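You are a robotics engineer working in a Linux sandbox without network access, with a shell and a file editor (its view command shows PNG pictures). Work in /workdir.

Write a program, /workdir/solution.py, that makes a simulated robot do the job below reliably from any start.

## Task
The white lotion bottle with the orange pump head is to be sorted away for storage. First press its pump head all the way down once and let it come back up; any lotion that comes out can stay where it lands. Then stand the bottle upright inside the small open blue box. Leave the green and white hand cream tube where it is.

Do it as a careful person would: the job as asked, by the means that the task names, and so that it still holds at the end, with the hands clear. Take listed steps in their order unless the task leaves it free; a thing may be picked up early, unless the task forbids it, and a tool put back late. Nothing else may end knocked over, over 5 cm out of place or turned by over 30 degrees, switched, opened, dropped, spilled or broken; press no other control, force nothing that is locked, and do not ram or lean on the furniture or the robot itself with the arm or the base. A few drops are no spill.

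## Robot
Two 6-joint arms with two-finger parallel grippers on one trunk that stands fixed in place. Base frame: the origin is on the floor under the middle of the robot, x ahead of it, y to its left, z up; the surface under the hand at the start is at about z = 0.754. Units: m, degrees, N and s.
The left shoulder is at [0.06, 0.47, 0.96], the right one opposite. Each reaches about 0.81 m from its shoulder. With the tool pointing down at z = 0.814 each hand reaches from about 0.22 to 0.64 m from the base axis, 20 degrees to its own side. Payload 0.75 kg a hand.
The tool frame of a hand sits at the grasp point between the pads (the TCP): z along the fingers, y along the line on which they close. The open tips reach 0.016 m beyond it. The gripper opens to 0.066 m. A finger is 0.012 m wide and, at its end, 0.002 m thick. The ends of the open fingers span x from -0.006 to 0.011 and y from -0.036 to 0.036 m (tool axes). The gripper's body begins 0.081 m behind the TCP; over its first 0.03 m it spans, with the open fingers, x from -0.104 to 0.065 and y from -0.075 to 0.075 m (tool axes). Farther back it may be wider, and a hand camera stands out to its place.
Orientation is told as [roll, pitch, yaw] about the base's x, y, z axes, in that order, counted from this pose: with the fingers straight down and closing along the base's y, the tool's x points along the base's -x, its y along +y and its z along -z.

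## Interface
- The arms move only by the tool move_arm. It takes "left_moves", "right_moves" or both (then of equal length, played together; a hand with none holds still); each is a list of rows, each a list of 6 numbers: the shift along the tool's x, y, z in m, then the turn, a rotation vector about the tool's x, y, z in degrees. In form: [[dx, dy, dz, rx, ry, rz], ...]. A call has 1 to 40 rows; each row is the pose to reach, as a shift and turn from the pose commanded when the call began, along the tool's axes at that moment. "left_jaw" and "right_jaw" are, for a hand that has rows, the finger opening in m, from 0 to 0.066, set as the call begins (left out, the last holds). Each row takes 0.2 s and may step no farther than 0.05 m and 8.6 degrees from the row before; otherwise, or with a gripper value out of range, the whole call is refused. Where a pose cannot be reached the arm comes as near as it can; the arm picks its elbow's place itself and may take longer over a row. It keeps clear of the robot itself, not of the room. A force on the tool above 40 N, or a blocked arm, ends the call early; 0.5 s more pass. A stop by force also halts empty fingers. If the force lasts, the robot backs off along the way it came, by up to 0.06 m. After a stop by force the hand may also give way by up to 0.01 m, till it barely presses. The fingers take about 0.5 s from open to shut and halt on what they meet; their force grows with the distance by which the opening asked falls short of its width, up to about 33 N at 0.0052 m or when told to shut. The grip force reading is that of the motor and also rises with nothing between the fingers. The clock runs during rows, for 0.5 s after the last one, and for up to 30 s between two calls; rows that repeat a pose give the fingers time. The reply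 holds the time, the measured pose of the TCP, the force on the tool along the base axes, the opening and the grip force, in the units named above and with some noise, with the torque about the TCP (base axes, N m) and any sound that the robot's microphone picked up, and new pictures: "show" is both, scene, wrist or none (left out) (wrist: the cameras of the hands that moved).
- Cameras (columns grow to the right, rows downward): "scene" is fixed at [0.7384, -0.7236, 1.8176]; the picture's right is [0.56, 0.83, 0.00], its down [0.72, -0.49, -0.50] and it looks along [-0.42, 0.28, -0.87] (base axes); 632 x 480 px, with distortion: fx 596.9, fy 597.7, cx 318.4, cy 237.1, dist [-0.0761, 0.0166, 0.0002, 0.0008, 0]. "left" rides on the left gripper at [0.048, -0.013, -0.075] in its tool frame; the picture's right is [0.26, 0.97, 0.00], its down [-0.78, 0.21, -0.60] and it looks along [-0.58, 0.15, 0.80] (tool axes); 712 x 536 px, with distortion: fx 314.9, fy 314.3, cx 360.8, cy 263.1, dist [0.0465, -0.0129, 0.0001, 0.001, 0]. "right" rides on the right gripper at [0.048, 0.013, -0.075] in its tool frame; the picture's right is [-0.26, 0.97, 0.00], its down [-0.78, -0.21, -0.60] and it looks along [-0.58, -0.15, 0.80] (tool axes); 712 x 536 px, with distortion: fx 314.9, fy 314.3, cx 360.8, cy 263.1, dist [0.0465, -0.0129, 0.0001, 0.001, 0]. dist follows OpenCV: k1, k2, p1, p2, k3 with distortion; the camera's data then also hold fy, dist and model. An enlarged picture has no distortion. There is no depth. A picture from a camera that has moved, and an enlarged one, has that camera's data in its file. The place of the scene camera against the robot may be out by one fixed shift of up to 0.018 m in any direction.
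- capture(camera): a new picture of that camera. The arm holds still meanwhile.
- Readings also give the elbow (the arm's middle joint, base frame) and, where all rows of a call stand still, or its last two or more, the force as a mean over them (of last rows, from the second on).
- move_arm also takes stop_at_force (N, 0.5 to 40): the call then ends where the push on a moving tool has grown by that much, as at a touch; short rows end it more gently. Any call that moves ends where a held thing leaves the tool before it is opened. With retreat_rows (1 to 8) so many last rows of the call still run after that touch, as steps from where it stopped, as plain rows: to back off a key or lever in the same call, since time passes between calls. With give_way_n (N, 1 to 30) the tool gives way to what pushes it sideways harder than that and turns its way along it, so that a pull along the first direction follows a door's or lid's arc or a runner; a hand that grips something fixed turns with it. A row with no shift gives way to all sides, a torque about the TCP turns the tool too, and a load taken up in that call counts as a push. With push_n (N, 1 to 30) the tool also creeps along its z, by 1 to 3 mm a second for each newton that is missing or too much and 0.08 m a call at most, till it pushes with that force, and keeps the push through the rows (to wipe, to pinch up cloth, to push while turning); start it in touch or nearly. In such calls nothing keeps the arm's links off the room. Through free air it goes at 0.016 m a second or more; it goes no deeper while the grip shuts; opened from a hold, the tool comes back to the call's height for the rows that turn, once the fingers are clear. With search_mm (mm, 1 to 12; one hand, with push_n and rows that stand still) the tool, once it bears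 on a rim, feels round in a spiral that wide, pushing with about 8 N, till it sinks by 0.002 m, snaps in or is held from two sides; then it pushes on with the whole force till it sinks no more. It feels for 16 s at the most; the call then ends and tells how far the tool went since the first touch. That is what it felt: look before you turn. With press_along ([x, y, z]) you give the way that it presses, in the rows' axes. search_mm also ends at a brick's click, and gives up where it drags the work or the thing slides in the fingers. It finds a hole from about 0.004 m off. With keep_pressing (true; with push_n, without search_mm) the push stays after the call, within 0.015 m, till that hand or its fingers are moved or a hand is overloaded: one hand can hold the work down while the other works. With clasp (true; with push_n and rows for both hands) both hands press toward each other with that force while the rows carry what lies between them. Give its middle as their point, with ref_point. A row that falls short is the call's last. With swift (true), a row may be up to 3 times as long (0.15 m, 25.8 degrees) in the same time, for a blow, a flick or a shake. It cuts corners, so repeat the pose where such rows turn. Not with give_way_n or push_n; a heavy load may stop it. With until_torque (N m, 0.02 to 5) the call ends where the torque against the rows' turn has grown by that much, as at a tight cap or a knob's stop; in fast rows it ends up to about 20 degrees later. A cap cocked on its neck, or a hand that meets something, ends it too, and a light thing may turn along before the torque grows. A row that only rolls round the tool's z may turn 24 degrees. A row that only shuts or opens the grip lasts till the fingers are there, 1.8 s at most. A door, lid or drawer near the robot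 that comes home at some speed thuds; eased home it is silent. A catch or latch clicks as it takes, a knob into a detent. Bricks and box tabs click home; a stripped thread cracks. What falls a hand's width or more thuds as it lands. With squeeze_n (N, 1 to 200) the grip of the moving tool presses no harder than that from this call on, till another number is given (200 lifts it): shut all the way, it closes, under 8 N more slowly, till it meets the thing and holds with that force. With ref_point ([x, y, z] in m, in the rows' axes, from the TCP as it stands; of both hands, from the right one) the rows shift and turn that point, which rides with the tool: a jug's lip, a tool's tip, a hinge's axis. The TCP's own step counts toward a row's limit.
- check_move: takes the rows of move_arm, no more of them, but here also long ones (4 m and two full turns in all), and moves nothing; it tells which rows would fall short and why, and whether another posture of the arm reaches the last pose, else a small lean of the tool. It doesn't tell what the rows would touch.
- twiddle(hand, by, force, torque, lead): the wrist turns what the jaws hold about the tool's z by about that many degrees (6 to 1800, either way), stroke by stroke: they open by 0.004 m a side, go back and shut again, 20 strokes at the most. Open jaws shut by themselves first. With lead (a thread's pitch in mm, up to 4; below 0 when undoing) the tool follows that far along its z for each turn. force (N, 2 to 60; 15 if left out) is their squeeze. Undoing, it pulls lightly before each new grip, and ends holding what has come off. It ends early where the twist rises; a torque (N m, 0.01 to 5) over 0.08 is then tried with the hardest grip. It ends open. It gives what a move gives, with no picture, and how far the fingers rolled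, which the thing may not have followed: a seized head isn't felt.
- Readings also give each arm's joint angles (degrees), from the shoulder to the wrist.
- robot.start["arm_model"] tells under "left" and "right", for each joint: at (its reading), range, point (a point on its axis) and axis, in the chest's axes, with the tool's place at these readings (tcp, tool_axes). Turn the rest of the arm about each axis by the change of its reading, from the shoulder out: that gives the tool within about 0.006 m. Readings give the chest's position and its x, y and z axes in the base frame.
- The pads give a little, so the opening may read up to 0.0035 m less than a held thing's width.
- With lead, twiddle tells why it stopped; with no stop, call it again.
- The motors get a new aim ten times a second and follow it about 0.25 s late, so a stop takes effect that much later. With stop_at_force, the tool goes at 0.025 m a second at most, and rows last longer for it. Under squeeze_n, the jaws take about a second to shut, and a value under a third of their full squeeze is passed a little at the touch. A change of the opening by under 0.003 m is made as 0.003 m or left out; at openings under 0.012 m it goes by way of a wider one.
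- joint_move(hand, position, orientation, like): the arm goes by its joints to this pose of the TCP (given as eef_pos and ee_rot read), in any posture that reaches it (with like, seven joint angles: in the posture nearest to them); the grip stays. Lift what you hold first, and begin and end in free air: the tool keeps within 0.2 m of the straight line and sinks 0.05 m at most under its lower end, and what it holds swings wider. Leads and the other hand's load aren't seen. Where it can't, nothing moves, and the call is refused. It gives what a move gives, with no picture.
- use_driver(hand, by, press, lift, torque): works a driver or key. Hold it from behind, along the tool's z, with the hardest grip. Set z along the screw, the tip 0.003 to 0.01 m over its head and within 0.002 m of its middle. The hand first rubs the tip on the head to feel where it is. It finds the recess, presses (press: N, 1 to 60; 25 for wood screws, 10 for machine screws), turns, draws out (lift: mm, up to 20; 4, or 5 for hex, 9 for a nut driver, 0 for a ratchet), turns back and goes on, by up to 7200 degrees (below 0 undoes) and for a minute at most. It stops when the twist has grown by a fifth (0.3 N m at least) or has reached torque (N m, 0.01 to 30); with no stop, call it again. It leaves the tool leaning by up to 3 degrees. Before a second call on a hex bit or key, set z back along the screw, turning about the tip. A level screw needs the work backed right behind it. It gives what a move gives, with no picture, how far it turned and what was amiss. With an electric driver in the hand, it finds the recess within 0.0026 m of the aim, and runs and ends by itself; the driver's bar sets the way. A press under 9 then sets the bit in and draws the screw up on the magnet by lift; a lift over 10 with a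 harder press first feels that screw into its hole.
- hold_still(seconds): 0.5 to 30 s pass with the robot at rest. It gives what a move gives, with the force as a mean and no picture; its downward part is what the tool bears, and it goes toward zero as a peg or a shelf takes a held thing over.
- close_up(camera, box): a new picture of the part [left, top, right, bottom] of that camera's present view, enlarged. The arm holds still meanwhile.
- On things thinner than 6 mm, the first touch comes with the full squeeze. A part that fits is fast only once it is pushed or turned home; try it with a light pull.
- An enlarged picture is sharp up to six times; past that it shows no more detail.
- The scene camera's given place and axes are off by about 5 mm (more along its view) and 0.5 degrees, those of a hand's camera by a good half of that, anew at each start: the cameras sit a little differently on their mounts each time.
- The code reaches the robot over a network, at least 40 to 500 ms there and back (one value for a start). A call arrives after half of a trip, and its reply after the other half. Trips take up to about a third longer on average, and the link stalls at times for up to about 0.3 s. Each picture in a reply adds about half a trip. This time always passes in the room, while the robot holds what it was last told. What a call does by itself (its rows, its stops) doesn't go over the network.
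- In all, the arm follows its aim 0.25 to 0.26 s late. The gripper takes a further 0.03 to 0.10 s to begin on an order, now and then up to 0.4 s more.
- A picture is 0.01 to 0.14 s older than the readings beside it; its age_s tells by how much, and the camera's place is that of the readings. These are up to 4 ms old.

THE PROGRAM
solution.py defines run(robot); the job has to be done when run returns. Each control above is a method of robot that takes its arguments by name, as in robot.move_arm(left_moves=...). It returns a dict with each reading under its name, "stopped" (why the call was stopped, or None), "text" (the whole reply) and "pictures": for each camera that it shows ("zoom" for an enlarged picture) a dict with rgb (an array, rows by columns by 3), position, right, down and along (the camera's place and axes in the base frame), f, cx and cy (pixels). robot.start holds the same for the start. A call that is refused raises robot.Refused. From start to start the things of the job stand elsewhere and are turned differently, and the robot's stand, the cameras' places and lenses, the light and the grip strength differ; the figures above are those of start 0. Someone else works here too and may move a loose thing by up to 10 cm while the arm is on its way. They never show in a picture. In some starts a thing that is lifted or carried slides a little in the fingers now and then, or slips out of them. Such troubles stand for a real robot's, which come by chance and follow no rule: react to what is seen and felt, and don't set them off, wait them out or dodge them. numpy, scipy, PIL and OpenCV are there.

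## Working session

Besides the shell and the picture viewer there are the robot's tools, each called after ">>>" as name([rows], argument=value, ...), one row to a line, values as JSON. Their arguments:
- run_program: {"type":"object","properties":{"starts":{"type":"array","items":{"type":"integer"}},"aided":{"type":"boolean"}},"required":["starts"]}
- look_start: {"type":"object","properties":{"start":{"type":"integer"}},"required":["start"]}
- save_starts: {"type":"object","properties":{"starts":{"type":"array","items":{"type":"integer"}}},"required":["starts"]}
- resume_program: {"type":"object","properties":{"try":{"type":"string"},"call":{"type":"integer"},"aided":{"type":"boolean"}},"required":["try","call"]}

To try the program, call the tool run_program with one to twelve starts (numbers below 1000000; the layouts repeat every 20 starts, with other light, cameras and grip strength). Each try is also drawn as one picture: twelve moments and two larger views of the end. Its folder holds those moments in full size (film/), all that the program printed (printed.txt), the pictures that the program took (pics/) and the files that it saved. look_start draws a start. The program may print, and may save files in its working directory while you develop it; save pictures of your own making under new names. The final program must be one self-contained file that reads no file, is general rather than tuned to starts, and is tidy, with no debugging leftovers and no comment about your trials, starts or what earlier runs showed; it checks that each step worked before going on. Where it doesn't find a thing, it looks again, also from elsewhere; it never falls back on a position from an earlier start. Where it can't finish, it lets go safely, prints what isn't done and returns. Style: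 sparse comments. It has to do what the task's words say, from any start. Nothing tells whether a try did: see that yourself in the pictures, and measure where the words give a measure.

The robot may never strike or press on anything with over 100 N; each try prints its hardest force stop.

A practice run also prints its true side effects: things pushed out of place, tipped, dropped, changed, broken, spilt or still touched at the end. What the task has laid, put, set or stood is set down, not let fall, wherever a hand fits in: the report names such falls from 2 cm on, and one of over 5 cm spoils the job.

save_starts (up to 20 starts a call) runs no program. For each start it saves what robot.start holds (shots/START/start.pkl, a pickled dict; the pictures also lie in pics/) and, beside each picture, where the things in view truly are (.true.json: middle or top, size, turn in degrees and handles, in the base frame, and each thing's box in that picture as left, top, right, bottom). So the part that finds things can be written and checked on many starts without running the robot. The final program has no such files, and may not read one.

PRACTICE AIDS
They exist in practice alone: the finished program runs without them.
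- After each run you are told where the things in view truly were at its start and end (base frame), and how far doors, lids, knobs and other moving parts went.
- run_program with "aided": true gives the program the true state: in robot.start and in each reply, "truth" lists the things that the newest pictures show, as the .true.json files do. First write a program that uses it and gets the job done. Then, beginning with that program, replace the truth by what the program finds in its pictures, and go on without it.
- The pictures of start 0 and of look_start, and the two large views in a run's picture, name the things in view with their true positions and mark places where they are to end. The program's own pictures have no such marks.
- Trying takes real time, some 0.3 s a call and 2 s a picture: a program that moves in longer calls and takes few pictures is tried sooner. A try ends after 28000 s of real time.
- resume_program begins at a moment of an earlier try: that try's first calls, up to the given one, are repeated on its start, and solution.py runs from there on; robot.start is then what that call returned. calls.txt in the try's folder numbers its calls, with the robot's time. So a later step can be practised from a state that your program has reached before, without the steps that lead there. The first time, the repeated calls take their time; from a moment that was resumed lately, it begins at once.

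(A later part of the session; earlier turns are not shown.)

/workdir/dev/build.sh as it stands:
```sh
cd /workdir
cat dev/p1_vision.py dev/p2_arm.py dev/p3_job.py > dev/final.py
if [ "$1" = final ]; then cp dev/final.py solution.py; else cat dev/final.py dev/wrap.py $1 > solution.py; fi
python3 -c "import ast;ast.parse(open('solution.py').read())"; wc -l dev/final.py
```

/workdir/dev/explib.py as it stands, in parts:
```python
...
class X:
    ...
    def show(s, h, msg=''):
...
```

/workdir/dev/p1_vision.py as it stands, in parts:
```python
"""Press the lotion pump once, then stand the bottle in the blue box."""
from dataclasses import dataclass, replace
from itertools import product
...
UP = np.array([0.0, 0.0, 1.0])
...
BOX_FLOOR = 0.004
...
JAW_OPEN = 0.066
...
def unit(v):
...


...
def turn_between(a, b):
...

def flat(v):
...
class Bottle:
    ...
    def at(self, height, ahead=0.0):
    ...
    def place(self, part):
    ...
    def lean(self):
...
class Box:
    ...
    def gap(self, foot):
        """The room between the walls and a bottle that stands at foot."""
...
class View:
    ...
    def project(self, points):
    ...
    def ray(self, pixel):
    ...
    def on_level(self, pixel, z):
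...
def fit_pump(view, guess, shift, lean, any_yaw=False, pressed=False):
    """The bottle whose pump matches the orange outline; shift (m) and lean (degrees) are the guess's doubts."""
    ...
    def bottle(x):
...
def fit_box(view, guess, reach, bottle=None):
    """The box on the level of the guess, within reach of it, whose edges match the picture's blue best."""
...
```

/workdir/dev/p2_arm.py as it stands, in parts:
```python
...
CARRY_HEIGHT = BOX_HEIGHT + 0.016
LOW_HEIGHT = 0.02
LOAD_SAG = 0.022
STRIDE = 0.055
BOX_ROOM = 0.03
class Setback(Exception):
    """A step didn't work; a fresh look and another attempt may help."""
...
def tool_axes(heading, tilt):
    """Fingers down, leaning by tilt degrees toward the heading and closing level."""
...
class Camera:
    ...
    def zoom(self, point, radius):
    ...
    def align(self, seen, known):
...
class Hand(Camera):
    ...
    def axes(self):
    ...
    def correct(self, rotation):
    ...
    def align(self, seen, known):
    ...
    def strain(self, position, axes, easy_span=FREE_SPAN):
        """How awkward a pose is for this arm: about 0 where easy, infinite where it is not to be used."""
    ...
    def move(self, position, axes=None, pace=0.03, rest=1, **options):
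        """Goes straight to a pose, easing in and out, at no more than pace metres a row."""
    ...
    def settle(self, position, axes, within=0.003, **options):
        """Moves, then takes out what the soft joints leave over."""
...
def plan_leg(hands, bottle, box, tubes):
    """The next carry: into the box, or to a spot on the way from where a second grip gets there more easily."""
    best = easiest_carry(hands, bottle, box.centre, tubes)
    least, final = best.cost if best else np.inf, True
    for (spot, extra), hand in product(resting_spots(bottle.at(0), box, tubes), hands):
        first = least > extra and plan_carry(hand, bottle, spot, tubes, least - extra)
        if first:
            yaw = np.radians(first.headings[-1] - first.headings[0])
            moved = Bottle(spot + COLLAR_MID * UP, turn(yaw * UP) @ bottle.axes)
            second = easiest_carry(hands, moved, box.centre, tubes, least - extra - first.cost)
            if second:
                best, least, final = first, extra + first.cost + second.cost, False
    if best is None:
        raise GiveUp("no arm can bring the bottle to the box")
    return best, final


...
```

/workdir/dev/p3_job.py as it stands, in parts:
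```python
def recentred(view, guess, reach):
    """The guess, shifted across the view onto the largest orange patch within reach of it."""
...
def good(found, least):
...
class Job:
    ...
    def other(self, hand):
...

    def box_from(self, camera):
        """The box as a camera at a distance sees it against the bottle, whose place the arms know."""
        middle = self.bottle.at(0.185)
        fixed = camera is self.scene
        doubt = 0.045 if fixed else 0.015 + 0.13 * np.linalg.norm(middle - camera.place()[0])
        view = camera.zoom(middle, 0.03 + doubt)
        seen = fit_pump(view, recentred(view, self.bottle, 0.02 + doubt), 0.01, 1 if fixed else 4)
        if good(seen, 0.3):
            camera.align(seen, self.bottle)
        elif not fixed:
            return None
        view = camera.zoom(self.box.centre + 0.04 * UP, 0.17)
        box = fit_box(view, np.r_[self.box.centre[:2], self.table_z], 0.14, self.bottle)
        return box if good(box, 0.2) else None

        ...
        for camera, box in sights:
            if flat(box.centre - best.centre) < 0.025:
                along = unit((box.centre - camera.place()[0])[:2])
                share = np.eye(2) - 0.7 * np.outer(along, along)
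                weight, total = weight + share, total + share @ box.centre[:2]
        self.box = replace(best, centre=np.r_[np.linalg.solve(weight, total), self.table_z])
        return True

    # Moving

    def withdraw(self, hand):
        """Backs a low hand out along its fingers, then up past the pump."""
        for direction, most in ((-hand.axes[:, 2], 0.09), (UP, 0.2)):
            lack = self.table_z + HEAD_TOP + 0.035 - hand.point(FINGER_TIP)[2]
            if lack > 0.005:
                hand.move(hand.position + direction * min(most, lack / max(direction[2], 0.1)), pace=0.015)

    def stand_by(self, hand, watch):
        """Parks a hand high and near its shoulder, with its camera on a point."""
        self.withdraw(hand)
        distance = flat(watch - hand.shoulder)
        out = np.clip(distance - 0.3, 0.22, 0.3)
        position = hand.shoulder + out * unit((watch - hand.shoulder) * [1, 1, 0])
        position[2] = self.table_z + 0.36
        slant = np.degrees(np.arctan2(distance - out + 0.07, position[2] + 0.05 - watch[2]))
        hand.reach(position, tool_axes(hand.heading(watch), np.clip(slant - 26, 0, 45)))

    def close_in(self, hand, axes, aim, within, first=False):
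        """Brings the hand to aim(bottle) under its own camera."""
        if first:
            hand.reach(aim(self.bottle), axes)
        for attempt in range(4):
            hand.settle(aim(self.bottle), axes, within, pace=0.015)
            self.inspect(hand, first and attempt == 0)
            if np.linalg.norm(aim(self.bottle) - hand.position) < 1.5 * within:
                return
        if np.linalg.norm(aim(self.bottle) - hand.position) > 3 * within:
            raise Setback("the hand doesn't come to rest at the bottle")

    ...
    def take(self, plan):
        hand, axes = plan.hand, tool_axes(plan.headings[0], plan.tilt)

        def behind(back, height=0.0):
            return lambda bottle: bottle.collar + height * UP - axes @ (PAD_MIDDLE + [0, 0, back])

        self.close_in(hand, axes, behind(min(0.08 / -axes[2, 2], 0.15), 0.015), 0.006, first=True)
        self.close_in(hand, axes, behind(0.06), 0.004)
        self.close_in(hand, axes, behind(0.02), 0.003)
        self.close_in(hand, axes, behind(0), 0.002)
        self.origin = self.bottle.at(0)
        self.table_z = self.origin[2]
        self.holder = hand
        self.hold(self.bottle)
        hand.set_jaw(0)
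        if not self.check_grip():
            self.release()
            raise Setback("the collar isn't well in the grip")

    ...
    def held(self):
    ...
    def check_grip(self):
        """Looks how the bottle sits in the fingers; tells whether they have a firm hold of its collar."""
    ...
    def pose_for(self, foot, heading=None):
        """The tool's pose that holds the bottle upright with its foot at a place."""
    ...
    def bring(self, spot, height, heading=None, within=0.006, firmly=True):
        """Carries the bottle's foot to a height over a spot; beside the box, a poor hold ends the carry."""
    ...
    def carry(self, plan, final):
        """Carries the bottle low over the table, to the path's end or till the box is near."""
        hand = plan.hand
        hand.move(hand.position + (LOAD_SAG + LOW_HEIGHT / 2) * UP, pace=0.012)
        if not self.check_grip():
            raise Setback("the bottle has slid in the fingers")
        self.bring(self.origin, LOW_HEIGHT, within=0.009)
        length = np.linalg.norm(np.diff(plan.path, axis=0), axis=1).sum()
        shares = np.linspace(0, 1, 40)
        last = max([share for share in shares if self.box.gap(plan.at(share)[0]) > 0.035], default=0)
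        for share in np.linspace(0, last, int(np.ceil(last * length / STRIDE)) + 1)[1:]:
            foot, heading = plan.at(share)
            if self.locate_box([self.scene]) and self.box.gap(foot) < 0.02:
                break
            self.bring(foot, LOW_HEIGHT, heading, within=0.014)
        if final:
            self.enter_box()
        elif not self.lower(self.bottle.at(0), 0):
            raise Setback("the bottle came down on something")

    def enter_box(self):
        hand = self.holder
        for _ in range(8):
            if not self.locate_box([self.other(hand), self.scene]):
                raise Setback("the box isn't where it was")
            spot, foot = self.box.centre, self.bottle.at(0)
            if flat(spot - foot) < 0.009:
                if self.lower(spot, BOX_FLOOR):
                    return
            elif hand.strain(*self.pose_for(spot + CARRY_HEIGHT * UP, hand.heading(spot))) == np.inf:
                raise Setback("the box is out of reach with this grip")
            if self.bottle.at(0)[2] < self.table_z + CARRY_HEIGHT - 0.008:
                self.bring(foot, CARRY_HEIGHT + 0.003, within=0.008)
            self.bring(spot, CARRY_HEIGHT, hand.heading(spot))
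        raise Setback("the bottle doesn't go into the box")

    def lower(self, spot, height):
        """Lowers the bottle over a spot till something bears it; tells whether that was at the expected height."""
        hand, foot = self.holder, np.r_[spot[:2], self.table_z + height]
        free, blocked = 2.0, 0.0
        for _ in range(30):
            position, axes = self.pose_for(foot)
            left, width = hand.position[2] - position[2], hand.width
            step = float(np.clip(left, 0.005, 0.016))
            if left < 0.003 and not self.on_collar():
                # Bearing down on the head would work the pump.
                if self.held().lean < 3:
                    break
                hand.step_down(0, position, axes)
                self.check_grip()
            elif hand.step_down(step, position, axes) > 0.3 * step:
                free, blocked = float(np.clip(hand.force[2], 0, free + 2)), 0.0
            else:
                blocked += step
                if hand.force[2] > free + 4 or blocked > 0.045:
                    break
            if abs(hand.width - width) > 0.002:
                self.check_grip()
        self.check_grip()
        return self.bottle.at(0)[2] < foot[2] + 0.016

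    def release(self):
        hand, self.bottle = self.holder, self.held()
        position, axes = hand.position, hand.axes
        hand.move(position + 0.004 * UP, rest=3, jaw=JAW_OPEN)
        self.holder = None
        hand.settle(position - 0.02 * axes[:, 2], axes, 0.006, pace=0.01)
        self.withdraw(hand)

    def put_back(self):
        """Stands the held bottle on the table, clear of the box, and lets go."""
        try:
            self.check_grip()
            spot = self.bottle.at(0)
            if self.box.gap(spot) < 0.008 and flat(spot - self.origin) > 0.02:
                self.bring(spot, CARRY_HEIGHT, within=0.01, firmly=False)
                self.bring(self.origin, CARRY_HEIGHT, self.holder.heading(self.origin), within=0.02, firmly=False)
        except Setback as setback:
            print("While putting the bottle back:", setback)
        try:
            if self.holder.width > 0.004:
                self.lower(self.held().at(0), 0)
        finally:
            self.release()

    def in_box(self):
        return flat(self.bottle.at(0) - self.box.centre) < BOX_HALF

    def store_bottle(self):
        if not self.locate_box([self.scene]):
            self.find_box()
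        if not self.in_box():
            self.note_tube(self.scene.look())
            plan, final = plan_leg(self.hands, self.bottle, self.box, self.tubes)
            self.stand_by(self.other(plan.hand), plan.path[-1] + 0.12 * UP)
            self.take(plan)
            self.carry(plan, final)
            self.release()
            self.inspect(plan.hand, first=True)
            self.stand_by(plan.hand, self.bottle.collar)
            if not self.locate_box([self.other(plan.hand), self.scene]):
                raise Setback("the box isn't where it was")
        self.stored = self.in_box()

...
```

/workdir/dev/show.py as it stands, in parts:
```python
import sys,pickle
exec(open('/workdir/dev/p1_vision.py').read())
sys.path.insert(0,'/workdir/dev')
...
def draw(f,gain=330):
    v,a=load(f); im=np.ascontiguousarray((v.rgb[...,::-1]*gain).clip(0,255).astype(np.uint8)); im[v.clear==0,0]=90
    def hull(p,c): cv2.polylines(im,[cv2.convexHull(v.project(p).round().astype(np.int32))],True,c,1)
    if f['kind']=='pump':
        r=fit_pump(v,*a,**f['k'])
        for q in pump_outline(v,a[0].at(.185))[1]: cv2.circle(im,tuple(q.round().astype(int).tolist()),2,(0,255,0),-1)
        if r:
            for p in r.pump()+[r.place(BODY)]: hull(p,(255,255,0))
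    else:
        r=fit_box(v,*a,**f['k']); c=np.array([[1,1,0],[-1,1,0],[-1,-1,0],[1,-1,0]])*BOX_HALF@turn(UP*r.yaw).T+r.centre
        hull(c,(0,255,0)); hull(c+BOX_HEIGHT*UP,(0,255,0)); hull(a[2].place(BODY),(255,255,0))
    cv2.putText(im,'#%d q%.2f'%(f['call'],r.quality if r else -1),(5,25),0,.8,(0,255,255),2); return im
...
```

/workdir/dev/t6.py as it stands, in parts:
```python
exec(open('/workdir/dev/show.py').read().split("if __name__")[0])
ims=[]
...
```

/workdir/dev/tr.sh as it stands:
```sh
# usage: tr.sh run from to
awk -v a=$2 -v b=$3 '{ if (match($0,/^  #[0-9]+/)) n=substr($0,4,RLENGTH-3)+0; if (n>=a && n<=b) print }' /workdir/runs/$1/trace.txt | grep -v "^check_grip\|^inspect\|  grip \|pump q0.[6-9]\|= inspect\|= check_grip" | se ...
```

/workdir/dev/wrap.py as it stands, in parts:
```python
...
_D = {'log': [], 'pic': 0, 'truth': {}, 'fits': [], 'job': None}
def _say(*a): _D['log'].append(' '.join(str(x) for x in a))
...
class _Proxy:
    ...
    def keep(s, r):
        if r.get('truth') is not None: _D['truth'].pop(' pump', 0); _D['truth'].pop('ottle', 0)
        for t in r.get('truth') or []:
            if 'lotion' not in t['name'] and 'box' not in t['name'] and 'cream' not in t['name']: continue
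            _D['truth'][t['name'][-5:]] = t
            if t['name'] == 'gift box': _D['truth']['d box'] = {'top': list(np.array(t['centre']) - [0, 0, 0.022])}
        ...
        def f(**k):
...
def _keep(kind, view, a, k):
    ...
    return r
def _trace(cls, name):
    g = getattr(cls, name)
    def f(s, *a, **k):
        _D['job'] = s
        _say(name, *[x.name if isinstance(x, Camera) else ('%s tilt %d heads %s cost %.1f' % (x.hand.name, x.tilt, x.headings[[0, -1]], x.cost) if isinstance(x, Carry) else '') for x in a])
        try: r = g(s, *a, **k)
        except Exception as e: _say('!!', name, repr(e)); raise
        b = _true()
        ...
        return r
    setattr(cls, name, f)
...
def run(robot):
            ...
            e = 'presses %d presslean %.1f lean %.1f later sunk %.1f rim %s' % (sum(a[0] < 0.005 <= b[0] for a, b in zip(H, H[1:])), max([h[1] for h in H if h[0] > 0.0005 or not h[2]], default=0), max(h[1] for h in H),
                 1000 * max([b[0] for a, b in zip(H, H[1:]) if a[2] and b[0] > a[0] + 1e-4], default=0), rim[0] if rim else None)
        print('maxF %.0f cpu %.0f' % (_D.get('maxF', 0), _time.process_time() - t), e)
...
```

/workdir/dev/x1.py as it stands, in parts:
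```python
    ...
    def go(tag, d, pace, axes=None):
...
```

```bash
cd /workdir && python3 - <<'E'
s=open('dev/p3_job.py').read()
def cut(s,a,b,new): return s[:s.index(a)]+new+s[s.index(b):]
s=s.replace("hand.reach(position, tool_axes(hand.heading(watch), np.clip(slant - 26, 0, 45)))","hand.move(position, tool_axes(hand.heading(watch), np.clip(slant - 26, 0, 45)), pace=0.04, jaw=JAW_OPEN)")
s=s.replace('''        if first:
            hand.reach(aim(self.bottle), axes)
        for attempt in range(4):
            hand.settle(aim(self.bottle), axes, within, pace=0.015)
''','''        for attempt in range(4):
            hand.settle(aim(self.bottle), axes, within, pace=0.035 if first else 0.015)
''')
s=s.replace('''        self.close_in(hand, axes, behind(min(0.08 / -axes[2, 2], 0.15), 0.015), 0.006, first=True)
''','''        back = min(0.08 / -axes[2, 2], 0.13)
        self.close_in(hand, axes, behind(back, 0.085 + back * axes[2, 2]), 0.006, first=True)
''')
s=cut(s,'    def box_from(self','    # Moving','''    def sight_box(self, camera):
        """The box as a far camera sees it against the bottle, whose place the arms know, and the doubt in that."""
        middle = self.bottle.at(0.185)
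        fixed = camera is self.scene
        reach = 0.065 if fixed else 0.035 + 0.13 * np.linalg.norm(middle - camera.place()[0])
        view = camera.zoom(middle, reach + 0.01)
        pump = fit_pump(view, recentred(view, self.bottle, reach), 0.01, 1 if fixed else 4)
        if good(pump, 0.3):
            camera.align(pump, self.bottle)
        elif not fixed:
            return None
        view = camera.zoom(self.box.centre + 0.04 * UP, 0.17)
        doubt = 0.008 if fixed else 0.02
        if self.holder and flat(self.bottle.at(0) - self.box.centre) < 0.045:
            body = fit_body(view, self.bottle)
            if good(body, 0.36):
                self.align_on_foot(camera, view, body, good(pump, 0.5))
                doubt = 0.002
        box = fit_box(view, np.r_[self.box.centre[:2], self.table_z], 0.14, self.bottle)
        return (box, doubt, box.centre - view.position) if good(box, 0.2) else None

    def align_on_foot(self, camera, view, body, pump_seen):
        """Puts a view in line with the held bottle's foot; the fixed camera also tells the bottle's true lean."""
        pixel, collar, foot = view.project(body.at(0)), self.bottle.collar, self.bottle.at(0)
        if camera is not self.scene:
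            camera.correct(self.bottle.axes @ body.axes.T)
            view.axes = camera.place()[1]
        elif pump_seen:
            self.holder.correct(turn_between(unit(foot - collar), unit(view.on_level(pixel, foot[2]) - collar)))
            self.bottle = self.held()
        view.position = self.bottle.at(0) - view.ray(pixel) * np.linalg.norm(foot - view.position)

    def locate_box(self, cameras):
        """Joins the cameras' sights of the box; where their lines cross also corrects its level."""
        sights = sorted(filter(None, map(self.sight_box, cameras)), key=lambda sight: sight[1] / sight[0].quality ** 2)
        if not sights:
            return False
        best = sights[0][0]
        rows, values = [[0, 0, 1 / 0.007]], [0]
        for box, doubt, line in sights:
            if flat(box.centre - best.centre) < 0.035:
                rows += list(np.c_[np.eye(2), -line[:2] / line[2]] / doubt)
                values += list(box.centre[:2] / doubt)
        centre = np.linalg.lstsq(np.array(rows), values, rcond=None)[0] + self.table_z * UP
        self.box, self.table_z = replace(best, centre=centre), centre[2]
        return True

''')
s=s.replace("self.locate_box([self.other(hand), self.scene])","self.locate_box([self.scene, self.other(hand)])").replace("self.locate_box([self.other(plan.hand), self.scene])","self.locate_box([self.scene, self.other(plan.hand)])")
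s=cut(s,'        last = max([share for','    def lower(self','''        last = max([share for share in shares if self.box.gap(plan.at(share)[0]) > BOX_ROOM], default=0)
        for share in np.linspace(0, last, int(np.ceil(last * length / STRIDE)) + 1)[1:]:
            foot, heading = plan.at(share)
            if self.locate_box([self.scene]) and self.box.gap(foot) < BOX_ROOM - 0.012:
                break
            try:
                self.bring(foot, LOW_HEIGHT, heading, within=0.014)
            except Overreach:
                self.bring(foot, SKIM_HEIGHT, heading, within=0.014)
        if final:
            self.enter_box(plan.headings[-1])
        elif not self.lower(self.bottle.at(0), 0):
            raise Setback("the bottle came down on something")

    def enter_box(self, heading):
        hand = self.holder
        for _ in range(8):
            if not self.locate_box([self.scene, self.other(hand)]):
                raise Setback("the box isn't where it was")
            spot, foot = self.box.centre, self.bottle.at(0)
            if flat(spot - foot) < 0.009 and self.bottle.lean < 5:
                if self.lower(spot, BOX_FLOOR):
                    return
            elif hand.strain(*self.pose_for(spot + CARRY_HEIGHT * UP, heading)) == np.inf and self.box.gap(foot) > 0:
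                raise Setback("the box is out of reach with this grip")
            try:
                if self.bottle.at(0)[2] < self.table_z + CARRY_HEIGHT - 0.008:
                    self.bring(foot, CARRY_HEIGHT + 0.003, within=0.008)
                self.bring(spot, CARRY_HEIGHT, heading)
            except Overreach:
                self.check_grip()
        raise Setback("the bottle doesn't go into the box")

''')
s=cut(s,'    def put_back(self','    def in_box(self','''    def put_back(self):
        """Stands the held bottle on the table, clear of the box if it can, and lets go."""
        with suppress(Setback):
            self.check_grip()
            foot = self.bottle.at(0)
            if self.box.gap(foot) < 0.008 and flat(foot - self.origin) > 0.02:
                spot = next((p for p in np.linspace(foot, self.origin) if self.box.gap(p) > BOX_ROOM), self.origin)
                self.bring(foot, CARRY_HEIGHT, within=0.01, firmly=False)
                self.bring(spot, CARRY_HEIGHT, within=0.014, firmly=False)
        with suppress(Setback):
            self.check_grip()
            self.lower(self.bottle.at(0), 0)
        self.release()

''')
s=s.replace("hand.move(position + 0.004 * UP, rest=3, jaw=JAW_OPEN)","hand.move(position + 0.01 * UP, rest=3, jaw=JAW_OPEN)")
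open('dev/p3_job.py','w').write(s)
s=open('dev/p1_vision.py').read()
s=s.replace("from dataclasses","from contextlib import suppress\nfrom dataclasses")
open('dev/p1_vision.py','w').write(s)
s=open('dev/p2_arm.py').read()
s=s.replace("LOAD_SAG =","SKIM_HEIGHT = 0.01\nLOAD_SAG =")
open('dev/p2_arm.py','w').write(s)
s=open('dev/wrap.py').read()
s=s.replace("if 'lotion' not in t['name'] and 'box' not in t['name'] and 'cream' not in t['name']: continue","if 'body lotion' not in t['name'] and t['name'] not in ('card box', 'gift box', 'hand cream tube'): continue")
s=s.replace("def _trace(cls","""_fbo = fit_body
def fit_body(view, *a):
    r = _fbo(view, *a); _keep('body', view, a, {}); _say('  #%d body q%.2f' % (_D['pic'], r.quality), (r.at(0) - a[0].at(0)) * 1000); return r
def _trace(cls""")
s=s.replace("rim[0] if rim else None)","rim[0] if rim else None) + ' final %s' % ([h[3] for h in H][-1])")
open('dev/wrap.py','w').write(s)
s=open('dev/show.py').read()
s=s.replace("    else:\n        r=fit_box","    elif f['kind']=='body':\n        r=fit_body(v,*a); hull(r.place(BODY),(0,0,255))\n    else:\n        r=fit_box")
open('dev/show.py','w').write(s)
E
sh dev/build.sh
```

```text
1185 dev/final.py
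```

>>> run_program(starts=[3,5,11,14,18,12], aided=true)

```text
start 3: the program ran to its end; ended at 178 s after 159 calls; force stops 0; side effects: none; picture: runs/017_start3/film.png
truly, at the start (base frame, m): body lotion pump bottle pump middle [0.411, 0.098, 0.951], slid to -0.0 (shut 0.0, open 0.013); body lotion pump bottle middle [0.415, 0.089, 0.841], turned -65.0 degrees; card box top [0.577, 0.01, 0.756], turned -128.0 degrees; clear tape middle [0.268, 0.721, 0.761]; white plastic pouch middle [0.221, 0.768, 0.759]
truly, at the end (base frame, m): body lotion pump bottle pump middle [0.57, 0.015, 0.955], slid to -0.0 (shut 0.0, open 0.013); body lotion pump bottle middle [0.577, 0.008, 0.845], turned -42.0 degrees; card box top [0.577, 0.01, 0.756], turned -128.0 degrees; hand cream tube middle [0.279, 0.253, 0.822], turned -44.0 degrees
truly, parts that move: body lotion pump bottle pump slides from 0 (shut) to 13 (open) mm: -0 at the start, -0 to 13 on the way, -0 at the end; binder clip jaw turns from 0 (shut) to 40 (open) degrees: -0 at the start, -0 to -0 on the way, -0 at the end
Trying again: the bottle has slid in the fingers
maxF 32 cpu 11 presses 1 presslean 1.3 lean 6.4 later sunk 0.0 rim [ 2.4 -2. ] final [ 0.  -2.   0.2]

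start 5: the program ran to its end; ended at 119 s after 128 calls; force stops 0; side effects: none; picture: runs/017_start5/film.png
truly, at the start (base frame, m): body lotion pump bottle pump middle [0.435, 0.071, 0.949], slid to -0.0 (shut 0.0, open 0.013); body lotion pump bottle middle [0.434, 0.081, 0.839], turned 97.0 degrees; card box top [0.576, -0.207, 0.755], turned -141.0 degrees; hand cream tube middle [0.283, 0.06, 0.821], turned -47.0 degrees
truly, at the end (base frame, m): body lotion pump bottle pump middle [0.575, -0.217, 0.953], slid to -0.0 (shut 0.0, open 0.013); body lotion pump bottle middle [0.577, -0.208, 0.843], turned 75.0 degrees; card box top [0.576, -0.207, 0.755], turned -141.0 degrees; hand cream tube middle [0.283, 0.06, 0.821], turned -47.0 degrees
truly, parts that move: body lotion pump bottle pump slides from 0 (shut) to 13 (open) mm: -0 at the start, -0 to 13 on the way, -0 at the end; binder clip jaw turns from 0 (shut) to 40 (open) degrees: -0 at the start, -0 to -0 on the way, -0 at the end
maxF 32 cpu 10 presses 1 presslean 1.3 lean 1.9 later sunk 0.0 rim [ 4.  -0.1] final [ 1.  -1.  -0.3]

start 11: the program ran to its end; ended at 151 s after 167 calls; force stops 0; side effects: none; picture: runs/017_start11/film.png
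truly, at the start (base frame, m): body lotion pump bottle pump middle [0.535, 0.089, 0.945], slid to -0.0 (shut 0.0, open 0.013); body lotion pump bottle middle [0.534, 0.079, 0.835], turned -93.0 degrees; card box top [0.587, -0.143, 0.751], turned 22.0 degrees; hand cream tube middle [0.402, 0.128, 0.817], turned -48.0 degrees
truly, at the end (base frame, m): body lotion pump bottle pump middle [0.586, -0.131, 0.949], slid to -0.0 (shut 0.0, open 0.013); body lotion pump bottle middle [0.585, -0.141, 0.839], turned -98.0 degrees; card box top [0.587, -0.143, 0.751], turned 22.0 degrees; hand cream tube middle [0.402, 0.128, 0.817], turned -48.0 degrees
truly, parts that move: body lotion pump bottle pump slides from 0 (shut) to 13 (open) mm: -0 at the start, -0 to 13 on the way, -0 at the end; binder clip jaw turns from 0 (shut) to 40 (open) degrees: -0 at the start, -0 to -0 on the way, -0 at the end
maxF 30 cpu 13 presses 1 presslean 0.6 lean 2.4 later sunk 0.0 rim [0.7 2.9] final [-2.   2.  -0.3]

start 14: the program ran to its end; ended at 219 s after 196 calls; force stops 3, the hardest at 40 N; side effects: none; picture: runs/017_start14/film.png
truly, at the start (base frame, m): body lotion pump bottle pump middle [0.561, 0.22, 0.953], slid to -0.0 (shut 0.0, open 0.013); body lotion pump bottle middle [0.566, 0.211, 0.843], turned -56.0 degrees; card box top [0.591, -0.112, 0.759], turned 101.0 degrees; white plastic pouch middle [0.256, 0.602, 0.761]; clear tape middle [0.299, 0.551, 0.764]
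truly, at the end (base frame, m): body lotion pump bottle pump middle [0.588, -0.103, 0.957], slid to -0.0 (shut 0.0, open 0.013); body lotion pump bottle middle [0.594, -0.111, 0.847], turned -54.0 degrees; card box top [0.591, -0.112, 0.759], turned 101.0 degrees; hand cream tube middle [0.455, 0.242, 0.825], turned -49.0 degrees
truly, parts that move: body lotion pump bottle pump slides from 0 (shut) to 13 (open) mm: -0 at the start, -0 to 13 on the way, -0 at the end; upper organiser drawer slides from 0 (shut) to 130 (open) mm: 0 at the start, 0 to 0 on the way, 0 at the end; binder clip jaw turns from 0 (shut) to 40 (open) degrees: -0 at the start, -0 to -0 on the way, -0 at the end
maxF 28 cpu 17 presses 1 presslean 1.0 lean 4.9 later sunk 0.0 rim [2.  2.9] final [ 3.   1.  -0.3]

start 18: the program ran to its end; ended at 202 s after 180 calls; force stops 0; side effects: none; picture: runs/017_start18/film.png
truly, at the start (base frame, m): body lotion pump bottle pump middle [0.424, 0.174, 0.951], slid to -0.0 (shut 0.0, open 0.013); body lotion pump bottle middle [0.43, 0.181, 0.841], turned 50.0 degrees; card box top [0.609, -0.038, 0.757], turned 139.0 degrees; hand cream tube middle [0.428, 0.312, 0.823], turned -46.0 degrees
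truly, at the end (base frame, m): body lotion pump bottle pump middle [0.605, -0.046, 0.955], slid to -0.0 (shut 0.0, open 0.013); body lotion pump bottle middle [0.613, -0.041, 0.845], turned 34.0 degrees; card box top [0.609, -0.038, 0.757], turned 139.0 degrees; hand cream tube middle [0.428, 0.312, 0.823], turned -46.0 degrees
truly, parts that move: body lotion pump bottle pump slides from 0 (shut) to 13 (open) mm: -0 at the start, -0 to 13 on the way, -0 at the end; binder clip jaw turns from 0 (shut) to 40 (open) degrees: -0 at the start, -0 to -0 on the way, -0 at the end
maxF 31 cpu 16 presses 1 presslean 1.6 lean 5.0 later sunk 0.0 rim [ 6.  -0.1] final [ 4.  -3.  -0.3]

start 12: the program ran to its end; ended at 116 s after 137 calls; force stops 0; side effects: none; picture: runs/017_start12/film.png
truly, at the start (base frame, m): body lotion pump bottle pump middle [0.436, 0.23, 0.939], slid to -0.0 (shut 0.0, open 0.013); body lotion pump bottle middle [0.426, 0.232, 0.829], turned 169.0 degrees; card box top [0.468, -0.115, 0.744], turned -44.0 degrees; gift box middle [0.468, -0.115, 0.766], turned -44.0 degrees; hand cream tube middle [0.283, 0.289, 0.81], turned -50.0 degrees
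truly, at the end (base frame, m): body lotion pump bottle pump middle [0.479, -0.115, 0.943], slid to -0.0 (shut 0.0, open 0.013); body lotion pump bottle middle [0.47, -0.116, 0.833], turned -176.0 degrees; card box top [0.468, -0.115, 0.744], turned -44.0 degrees; hand cream tube middle [0.283, 0.289, 0.81], turned -50.0 degrees
truly, parts that move: body lotion pump bottle pump slides from 0 (shut) to 13 (open) mm: -0 at the start, -0 to 13 on the way, -0 at the end
maxF 35 cpu 11 presses 1 presslean 1.2 lean 4.0 later sunk 0.0 rim [-0.9 -1.9] final [ 2.  -1.   0.2]
```

```bash
cd /workdir && sh dev/tr.sh 017_start14 128 162 | grep -v "box q\|^locate\|pump"
```

```text
bring 
 #129 150.7 r 3 [534.3 5.1 925.6] [ -6.3 -55. 62.5] F [ -0.2 1.9 -14.1] w 0.0325 21.5 j41,16 fb [-54.9 120. 2.3] | [537.7 8. 926.2] lean 0.5
 #131 152.6 r 3 [538.4 4.5 940.2] [ -6.5 -55.7 62.8] F [ 0.3 3.5 -13.9] w 0.0325 21.8 j39,18 fb [-50. 122. 16.8] | [541. 7.8 940.7] lean 0.8
 = locate_box collar err [-1.3 -0.4 -2.7] foot err [-1.8 -2.3 -2.7] FUSED [3.6 4.6]
bring 
 #135 155.6 r 3 [556.2 6.8 975.6] [ -8.1 -58.5 63.4] F [-20.3 -14.1 -3.5] w 0.0325 21.8 j36,20 fb [-25.5 130.4 52.5] | [559.3 10.1 976.2] lean 3.6
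 #137 157.8 r 5 [557.5 5.6 941.3] [ -7. -55.3 62.6] F [-19.8 -15.3 -2.7] w 0.0325 22.4 j34,20 fb [-29.9 121. 17.8] | [560.4 9. 941.7] lean 0.2
enter_box 
 = locate_box collar err [-1.5 -0.7 -2.6] foot err [-1.3 -1.6 -2.6] FUSED [2.1 1.8]
bring 
 #143 162.7 r 6 [557.5 5.7 954.7] [ -4.5 -52.5 60.7] F [ 6.3 3.8 -12.4] w 0.0325 21.9 j26,27 fb [-38.3 116.4 31.5] | [560.3 9. 955.2] lean 3.1
 #145 164.6 r 5 [558.4 5.1 957.1] [ -4.8 -52.8 61. ] F [-2.9 -2.2 -2.3] w 0.0325 21.8 j27,27 STOP4 force fb [-36.6 117.2 33.9] | [561.3 8.9 957.7] lean 2.7
!! bring Overreach('the outstretched right arm met its force limit')
 = locate_box collar err [-0.6 -1. -2.5] foot err [-1.6 -2.9 -2.4] FUSED [-2. 1.1]
bring 
 #151 169.2 r 5 [552.2 -0.7 937.1] [ -4.1 -51. 60.5] F [-9.4 -7.8 -2.8] w 0.0325 22.2 j27,26 STOP5 force fb [-46.3 107.7 13.7] | [554.6 3.3 937.2] lean 4.4
!! bring Overreach('the outstretched right arm met its force limit')
 = locate_box collar err [-1. -1.1 -2.8] foot err [-1.8 -2.1 -2.7] FUSED [-1.2 0.3]
bring 
 #157 173.8 r 7 [543.8 -7.5 921.6] [ -3.7 -49.6 60.6] F [-18.3 -14.2 -3.1] w 0.0325 22.1 j29,25 STOP5 force fb [-56.2 99.6 -2.2] | [546.3 -4.1 921.2] lean 4.9
!! bring Overreach('the outstretched right arm met its force limit')
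 = locate_box collar err [-1.1 -1.1 -2.3] foot err [-1. -3. -2.2] FUSED [-1.4 0.6]
bring 
```

>>> run_program(starts=[20,22,24,26,27,28,29,30,33,35,36,39], aided=true)

```text
start 20: the program ran to its end; ended at 109 s after 104 calls; force stops 0; side effects: none; picture: runs/018_start20/film.png
truly, at the start (base frame, m): body lotion pump bottle pump middle [0.457, -0.372, 0.955], slid to -0.0 (shut 0.0, open 0.013); body lotion pump bottle middle [0.447, -0.374, 0.845], turned -169.0 degrees; card box top [0.299, -0.604, 0.761], turned 174.0 degrees; gift box middle [0.299, -0.604, 0.783], turned 174.0 degrees; hand cream tube middle [0.405, -0.147, 0.827], turned -92.0 degrees
truly, at the end (base frame, m): body lotion pump bottle pump middle [0.307, -0.611, 0.959], slid to -0.0 (shut 0.0, open 0.013); body lotion pump bottle middle [0.299, -0.605, 0.849], turned 146.0 degrees; card box top [0.299, -0.604, 0.761], turned 174.0 degrees; gift box middle [0.299, -0.604, 0.783], turned 174.0 degrees
truly, parts that move: body lotion pump bottle pump slides from 0 (shut) to 13 (open) mm: -0 at the start, -0 to 13 on the way, -0 at the end
maxF 31 cpu 8 presses 1 presslean 1.3 lean 2.4 later sunk 0.0 rim [-1.1  2. ] final [ 0.  -1.  -0.3]

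start 22: the program ran to its end; ended at 171 s after 166 calls; force stops 0; side effects: none; picture: runs/018_start22/film.png
truly, at the start (base frame, m): body lotion pump bottle pump middle [0.456, 0.13, 0.942], slid to -0.0 (shut 0.0, open 0.013); body lotion pump bottle middle [0.449, 0.137, 0.832], turned 134.0 degrees; card box top [0.548, -0.131, 0.747], turned -77.0 degrees; white plastic pouch middle [0.273, 0.611, 0.75]; clear tape middle [0.315, 0.559, 0.753]; gift box middle [0.548, -0.131, 0.769], turned -77.0 degrees
truly, at the end (base frame, m): body lotion pump bottle pump middle [0.554, -0.136, 0.946], slid to -0.0 (shut 0.0, open 0.013); body lotion pump bottle middle [0.547, -0.129, 0.836], turned 135.0 degrees; card box top [0.548, -0.131, 0.748], turned -77.0 degrees; hand cream tube middle [0.311, 0.255, 0.813], turned -51.0 degrees
truly, parts that move: body lotion pump bottle pump slides from 0 (shut) to 13 (open) mm: -0 at the start, -0 to 13 on the way, -0 at the end; binder clip jaw turns from 0 (shut) to 40 (open) degrees: -0 at the start, -0 to -0 on the way, -0 at the end
maxF 27 cpu 13 presses 1 presslean 1.4 lean 3.1 later sunk 0.0 rim [-1.   0.9] final [-1.   2.  -0.8]

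start 24: the program ran to its end; ended at 121 s after 142 calls; force stops 0; side effects: none; picture: runs/018_start24/film.png
truly, at the start (base frame, m): body lotion pump bottle pump middle [0.469, 0.179, 0.949], slid to -0.0 (shut 0.0, open 0.013); body lotion pump bottle middle [0.478, 0.183, 0.839], turned 24.0 degrees; card box top [0.486, -0.056, 0.755], turned -102.0 degrees; hand cream tube middle [0.321, 0.26, 0.821], turned -44.0 degrees; gift box middle [0.486, -0.056, 0.777], turned -102.0 degrees
truly, at the end (base frame, m): body lotion pump bottle pump middle [0.475, -0.062, 0.953], slid to -0.0 (shut 0.0, open 0.013); body lotion pump bottle middle [0.484, -0.058, 0.843], turned 28.0 degrees; hand cream tube middle [0.321, 0.26, 0.821], turned -44.0 degrees
truly, parts that move: body lotion pump bottle pump slides from 0 (shut) to 13 (open) mm: -0 at the start, -0 to 13 on the way, -0 at the end
maxF 36 cpu 10 presses 1 presslean 1.3 lean 3.0 later sunk 0.0 rim [-3.  -1.7] final [-2.  -2.  -0.3]

start 26: the program ran to its end; ended at 127 s after 116 calls; force stops 0; side effects: none; picture: runs/018_start26/film.png
truly, at the start (base frame, m): body lotion pump bottle pump middle [0.427, -0.776, 0.957], slid to -0.0 (shut 0.0, open 0.013); body lotion pump bottle middle [0.433, -0.783, 0.847], turned -50.0 degrees; card box top [0.257, -0.883, 0.763], turned -101.0 degrees
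truly, at the end (base frame, m): body lotion pump bottle pump middle [0.253, -0.876, 0.961], slid to -0.0 (shut 0.0, open 0.013); body lotion pump bottle middle [0.257, -0.885, 0.851], turned -65.0 degrees; card box top [0.257, -0.883, 0.763], turned -101.0 degrees; gift box middle [0.257, -0.883, 0.785], turned -101.0 degrees; hand cream tube middle [0.437, -0.658, 0.829], turned -135.0 degrees
truly, parts that move: body lotion pump bottle pump slides from 0 (shut) to 13 (open) mm: -0 at the start, -0 to 13 on the way, -0 at the end; binder clip jaw turns from 0 (shut) to 40 (open) degrees: -0 at the start, -0 to -0 on the way, -0 at the end
maxF 29 cpu 9 presses 1 presslean 1.4 lean 2.4 later sunk 0.0 rim [ 0.3 -5.7] final [ 0.  -2.  -0.3]

start 27: the program ran to its end; ended at 140 s after 163 calls; force stops 0; side effects: none; picture: runs/018_start27/film.png
truly, at the start (base frame, m): body lotion pump bottle pump middle [0.432, 0.136, 0.951], slid to -0.0 (shut 0.0, open 0.013); body lotion pump bottle middle [0.432, 0.146, 0.841], turned 90.0 degrees; card box top [0.63, -0.065, 0.757], turned -162.0 degrees; hand cream tube middle [0.412, 0.291, 0.823], turned -44.0 degrees
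truly, at the end (base frame, m): body lotion pump bottle pump middle [0.625, -0.076, 0.955], slid to -0.0 (shut 0.0, open 0.013); body lotion pump bottle middle [0.63, -0.067, 0.845], turned 64.0 degrees; hand cream tube middle [0.412, 0.291, 0.823], turned -44.0 degrees
truly, parts that move: body lotion pump bottle pump slides from 0 (shut) to 13 (open) mm: -0 at the start, -0 to 13 on the way, -0 at the end; binder clip jaw turns from 0 (shut) to 40 (open) degrees: -0 at the start, -0 to -0 on the way, -0 at the end
maxF 27 cpu 13 presses 1 presslean 1.2 lean 2.6 later sunk 0.0 rim [ 2.9 -1.3] final [ 0.  -2.  -0.3]

start 28: the program ran to its end; ended at 98 s after 113 calls; force stops 0; side effects: none; picture: runs/018_start28/film.png
truly, at the start (base frame, m): body lotion pump bottle pump middle [0.228, 0.201, 0.945], slid to -0.0 (shut 0.0, open 0.013); body lotion pump bottle middle [0.23, 0.191, 0.835], turned -79.0 degrees; card box top [0.503, 0.041, 0.75], turned 173.0 degrees; hand cream tube middle [0.198, 0.325, 0.816], turned -43.0 degrees
truly, at the end (base frame, m): body lotion pump bottle pump middle [0.498, 0.05, 0.949], slid to -0.0 (shut 0.0, open 0.013); body lotion pump bottle middle [0.505, 0.043, 0.839], turned -46.0 degrees; card box top [0.503, 0.041, 0.75], turned 173.0 degrees; hand cream tube middle [0.198, 0.325, 0.816], turned -43.0 degrees
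truly, parts that move: body lotion pump bottle pump slides from 0 (shut) to 13 (open) mm: -0 at the start, -0 to 13 on the way, -0 at the end; binder clip jaw turns from 0 (shut) to 40 (open) degrees: -0 at the start, -0 to -0 on the way, -0 at the end
maxF 33 cpu 9 presses 1 presslean 1.8 lean 2.7 later sunk 0.0 rim [ 1.9 -0.7] final [2.  2.  0.2]

start 29: the program ran to its end; ended at 113 s after 130 calls; force stops 0; side effects: none; picture: runs/018_start29/film.png
truly, at the start (base frame, m): body lotion pump bottle pump middle [0.446, 0.204, 0.949], slid to -0.0 (shut 0.0, open 0.013); body lotion pump bottle middle [0.456, 0.204, 0.839], turned 5.0 degrees; card box top [0.463, -0.057, 0.755], turned 87.0 degrees; hand cream tube middle [0.311, 0.217, 0.821], turned -46.0 degrees; gift box middle [0.463, -0.057, 0.777], turned 87.0 degrees
truly, at the end (base frame, m): body lotion pump bottle pump middle [0.459, -0.051, 0.953], slid to -0.0 (shut 0.0, open 0.013); body lotion pump bottle middle [0.467, -0.056, 0.843], turned -34.0 degrees; card box top [0.463, -0.057, 0.755], turned 87.0 degrees; hand cream tube middle [0.311, 0.217, 0.821], turned -46.0 degrees
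truly, parts that move: body lotion pump bottle pump slides from 0 (shut) to 13 (open) mm: -0 at the start, -0 to 13 on the way, -0 at the end; binder clip jaw turns from 0 (shut) to 40 (open) degrees: -0 at the start, -0 to -0 on the way, -0 at the end
maxF 29 cpu 10 presses 1 presslean 1.2 lean 3.2 later sunk 0.0 rim [3.  0.7] final [ 4.   1.  -0.3]

start 30: the program ran to its end; ended at 122 s after 107 calls; force stops 0; side effects: none; picture: runs/018_start30/film.png
truly, at the start (base frame, m): body lotion pump bottle pump middle [0.446, -0.013, 0.952], slid to -0.0 (shut 0.0, open 0.013); body lotion pump bottle middle [0.441, -0.005, 0.842], turned 122.0 degrees; card box top [0.566, -0.087, 0.758], turned -49.0 degrees; hand cream tube middle [0.275, 0.088, 0.824], turned -51.0 degrees
truly, at the end (base frame, m): body lotion pump bottle pump middle [0.573, -0.095, 0.956], slid to -0.0 (shut 0.0, open 0.013); body lotion pump bottle middle [0.568, -0.086, 0.846], turned 118.0 degrees; card box top [0.566, -0.087, 0.758], turned -49.0 degrees; hand cream tube middle [0.275, 0.088, 0.824], turned -51.0 degrees
truly, parts that move: body lotion pump bottle pump slides from 0 (shut) to 13 (open) mm: -0 at the start, -0 to 13 on the way, -0 at the end; binder clip jaw turns from 0 (shut) to 40 (open) degrees: -0 at the start, -0 to -0 on the way, -0 at the end
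maxF 31 cpu 8 presses 1 presslean 1.3 lean 1.6 later sunk 0.0 rim [2.  0.7] final [ 2.   1.  -0.3]

start 33: the program ran to its end; ended at 109 s after 127 calls; force stops 0; side effects: none; picture: runs/018_start33/film.png
truly, at the start (base frame, m): body lotion pump bottle pump middle [0.491, 0.103, 0.94], slid to -0.0 (shut 0.0, open 0.013); body lotion pump bottle middle [0.501, 0.101, 0.83], turned -12.0 degrees; card box top [0.483, -0.072, 0.745], turned -64.0 degrees; hand cream tube middle [0.296, 0.156, 0.811], turned -45.0 degrees; gift box middle [0.483, -0.072, 0.767], turned -64.0 degrees
truly, at the end (base frame, m): body lotion pump bottle pump middle [0.48, -0.064, 0.944], slid to -0.0 (shut 0.0, open 0.013); body lotion pump bottle middle [0.486, -0.072, 0.834], turned -53.0 degrees; card box top [0.483, -0.072, 0.746], turned -64.0 degrees; hand cream tube middle [0.296, 0.156, 0.811], turned -45.0 degrees
truly, parts that move: body lotion pump bottle pump slides from 0 (shut) to 13 (open) mm: -0 at the start, -0 to 13 on the way, -0 at the end; binder clip jaw turns from 0 (shut) to 40 (open) degrees: -0 at the start, -0 to -0 on the way, -0 at the end
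maxF 28 cpu 9 presses 1 presslean 1.1 lean 4.5 later sunk 0.0 rim [-2.  -3.9] final [ 3.   0.  -0.8]

start 35: the program ran to its end; ended at 117 s after 132 calls; force stops 0; side effects: none; picture: runs/018_start35/film.png
truly, at the start (base frame, m): body lotion pump bottle pump middle [0.41, 0.101, 0.94], slid to -0.0 (shut 0.0, open 0.013); body lotion pump bottle middle [0.412, 0.111, 0.83], turned 80.0 degrees; card box top [0.549, -0.147, 0.746], turned 70.0 degrees; hand cream tube middle [0.274, 0.081, 0.812], turned -44.0 degrees; gift box middle [0.549, -0.147, 0.768], turned 70.0 degrees
truly, at the end (base frame, m): body lotion pump bottle pump middle [0.546, -0.154, 0.944], slid to -0.0 (shut 0.0, open 0.013); body lotion pump bottle middle [0.548, -0.144, 0.834], turned 75.0 degrees; card box top [0.549, -0.147, 0.746], turned 70.0 degrees; hand cream tube middle [0.274, 0.081, 0.812], turned -44.0 degrees
truly, parts that move: body lotion pump bottle pump slides from 0 (shut) to 13 (open) mm: -0 at the start, -0 to 13 on the way, -0 at the end; binder clip jaw turns from 0 (shut) to 40 (open) degrees: -0 at the start, -0 to -0 on the way, -0 at the end
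maxF 34 cpu 10 presses 1 presslean 1.3 lean 1.7 later sunk 0.0 rim [-0.1  1.7] final [-1.   3.  -0.3]

start 36: the program ran to its end; ended at 109 s after 119 calls; force stops 0; side effects: none; picture: runs/018_start36/film.png
truly, at the start (base frame, m): body lotion pump bottle pump middle [0.466, -0.014, 0.948], slid to -0.0 (shut 0.0, open 0.013); body lotion pump bottle middle [0.475, -0.013, 0.838], turned 10.0 degrees; card box top [0.621, -0.194, 0.753], turned 102.0 degrees; hand cream tube middle [0.314, 0.111, 0.819], turned -45.0 degrees
truly, at the end (base frame, m): body lotion pump bottle pump middle [0.613, -0.195, 0.952], slid to -0.0 (shut 0.0, open 0.013); body lotion pump bottle middle [0.622, -0.195, 0.842], turned -2.0 degrees; card box top [0.621, -0.194, 0.753], turned 103.0 degrees; hand cream tube middle [0.314, 0.111, 0.819], turned -45.0 degrees
truly, parts that move: body lotion pump bottle pump slides from 0 (shut) to 13 (open) mm: -0 at the start, -0 to 13 on the way, -0 at the end; binder clip jaw turns from 0 (shut) to 40 (open) degrees: -0 at the start, -0 to -0 on the way, -0 at the end
maxF 27 cpu 8 presses 1 presslean 1.1 lean 2.7 later sunk 0.0 rim [2.7 2.9] final [ 1.  -1.   0.2]

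start 39: the program ran to its end; ended at 110 s after 130 calls; force stops 0; side effects: none; picture: runs/018_start39/film.png
truly, at the start (base frame, m): body lotion pump bottle pump middle [0.389, -0.761, 0.958], slid to -0.0 (shut 0.0, open 0.013); body lotion pump bottle middle [0.392, -0.77, 0.848], turned -71.0 degrees; card box top [0.28, -1.045, 0.763], turned 56.0 degrees
truly, at the end (base frame, m): body lotion pump bottle pump middle [0.281, -1.039, 0.962], slid to -0.0 (shut 0.0, open 0.013); body lotion pump bottle middle [0.281, -1.049, 0.852], turned -89.0 degrees; card box top [0.28, -1.045, 0.764], turned 56.0 degrees
truly, parts that move: body lotion pump bottle pump slides from 0 (shut) to 13 (open) mm: -0 at the start, -0 to 13 on the way, -0 at the end; binder clip jaw turns from 0 (shut) to 40 (open) degrees: -0 at the start, -0 to -0 on the way, -0 at the end
maxF 33 cpu 9 presses 1 presslean 1.3 lean 3.2 later sunk 0.0 rim [ 0.1 -3. ] final [ 1.  -4.  -0.8]
```

```bash
cd /workdir && python3 - <<'E'
s=open('dev/p3_job.py').read()
s=s.replace('''        self.bring(self.origin, LOW_HEIGHT, within=0.009)
''','''        self.bring(self.origin, LOW_HEIGHT, within=0.009)
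        plan = replace(plan, path=plan.path + np.linspace(self.origin - plan.path[0], 0, len(plan.path)))
''')
s=s.replace("self.bring(foot, CARRY_HEIGHT + 0.003, within=0.008)","self.bring(self.bottle.collar, CARRY_HEIGHT + 0.003, within=0.008)")
open('dev/p3_job.py','w').write(s)
E
sh dev/build.sh; grep -l "slid\|slipped" runs/01[0-8]*/printed.txt | tr '\n' ' '; grep -h "Trying" runs/01[0-3]*/printed.txt | cut -c1-60 | sort | uniq -c
```

```text
1186 dev/final.py
runs/010_start5/printed.txt runs/012_start10/printed.txt runs/012_start3/printed.txt runs/012_start4/printed.txt runs/012_start8/printed.txt runs/013_start19/printed.txt runs/017_start3/printed.txt       5 Trying again: the bottle has slid in the fingers
      1 Trying again: the bottle slipped out of the fingers
      7 Trying again: the right hand was stopped: stopped in row 2 (
     16 Trying again: the right hand was stopped: stopped in row 3 (
      4 Trying again: the right hand was stopped: stopped in row 4 (
```

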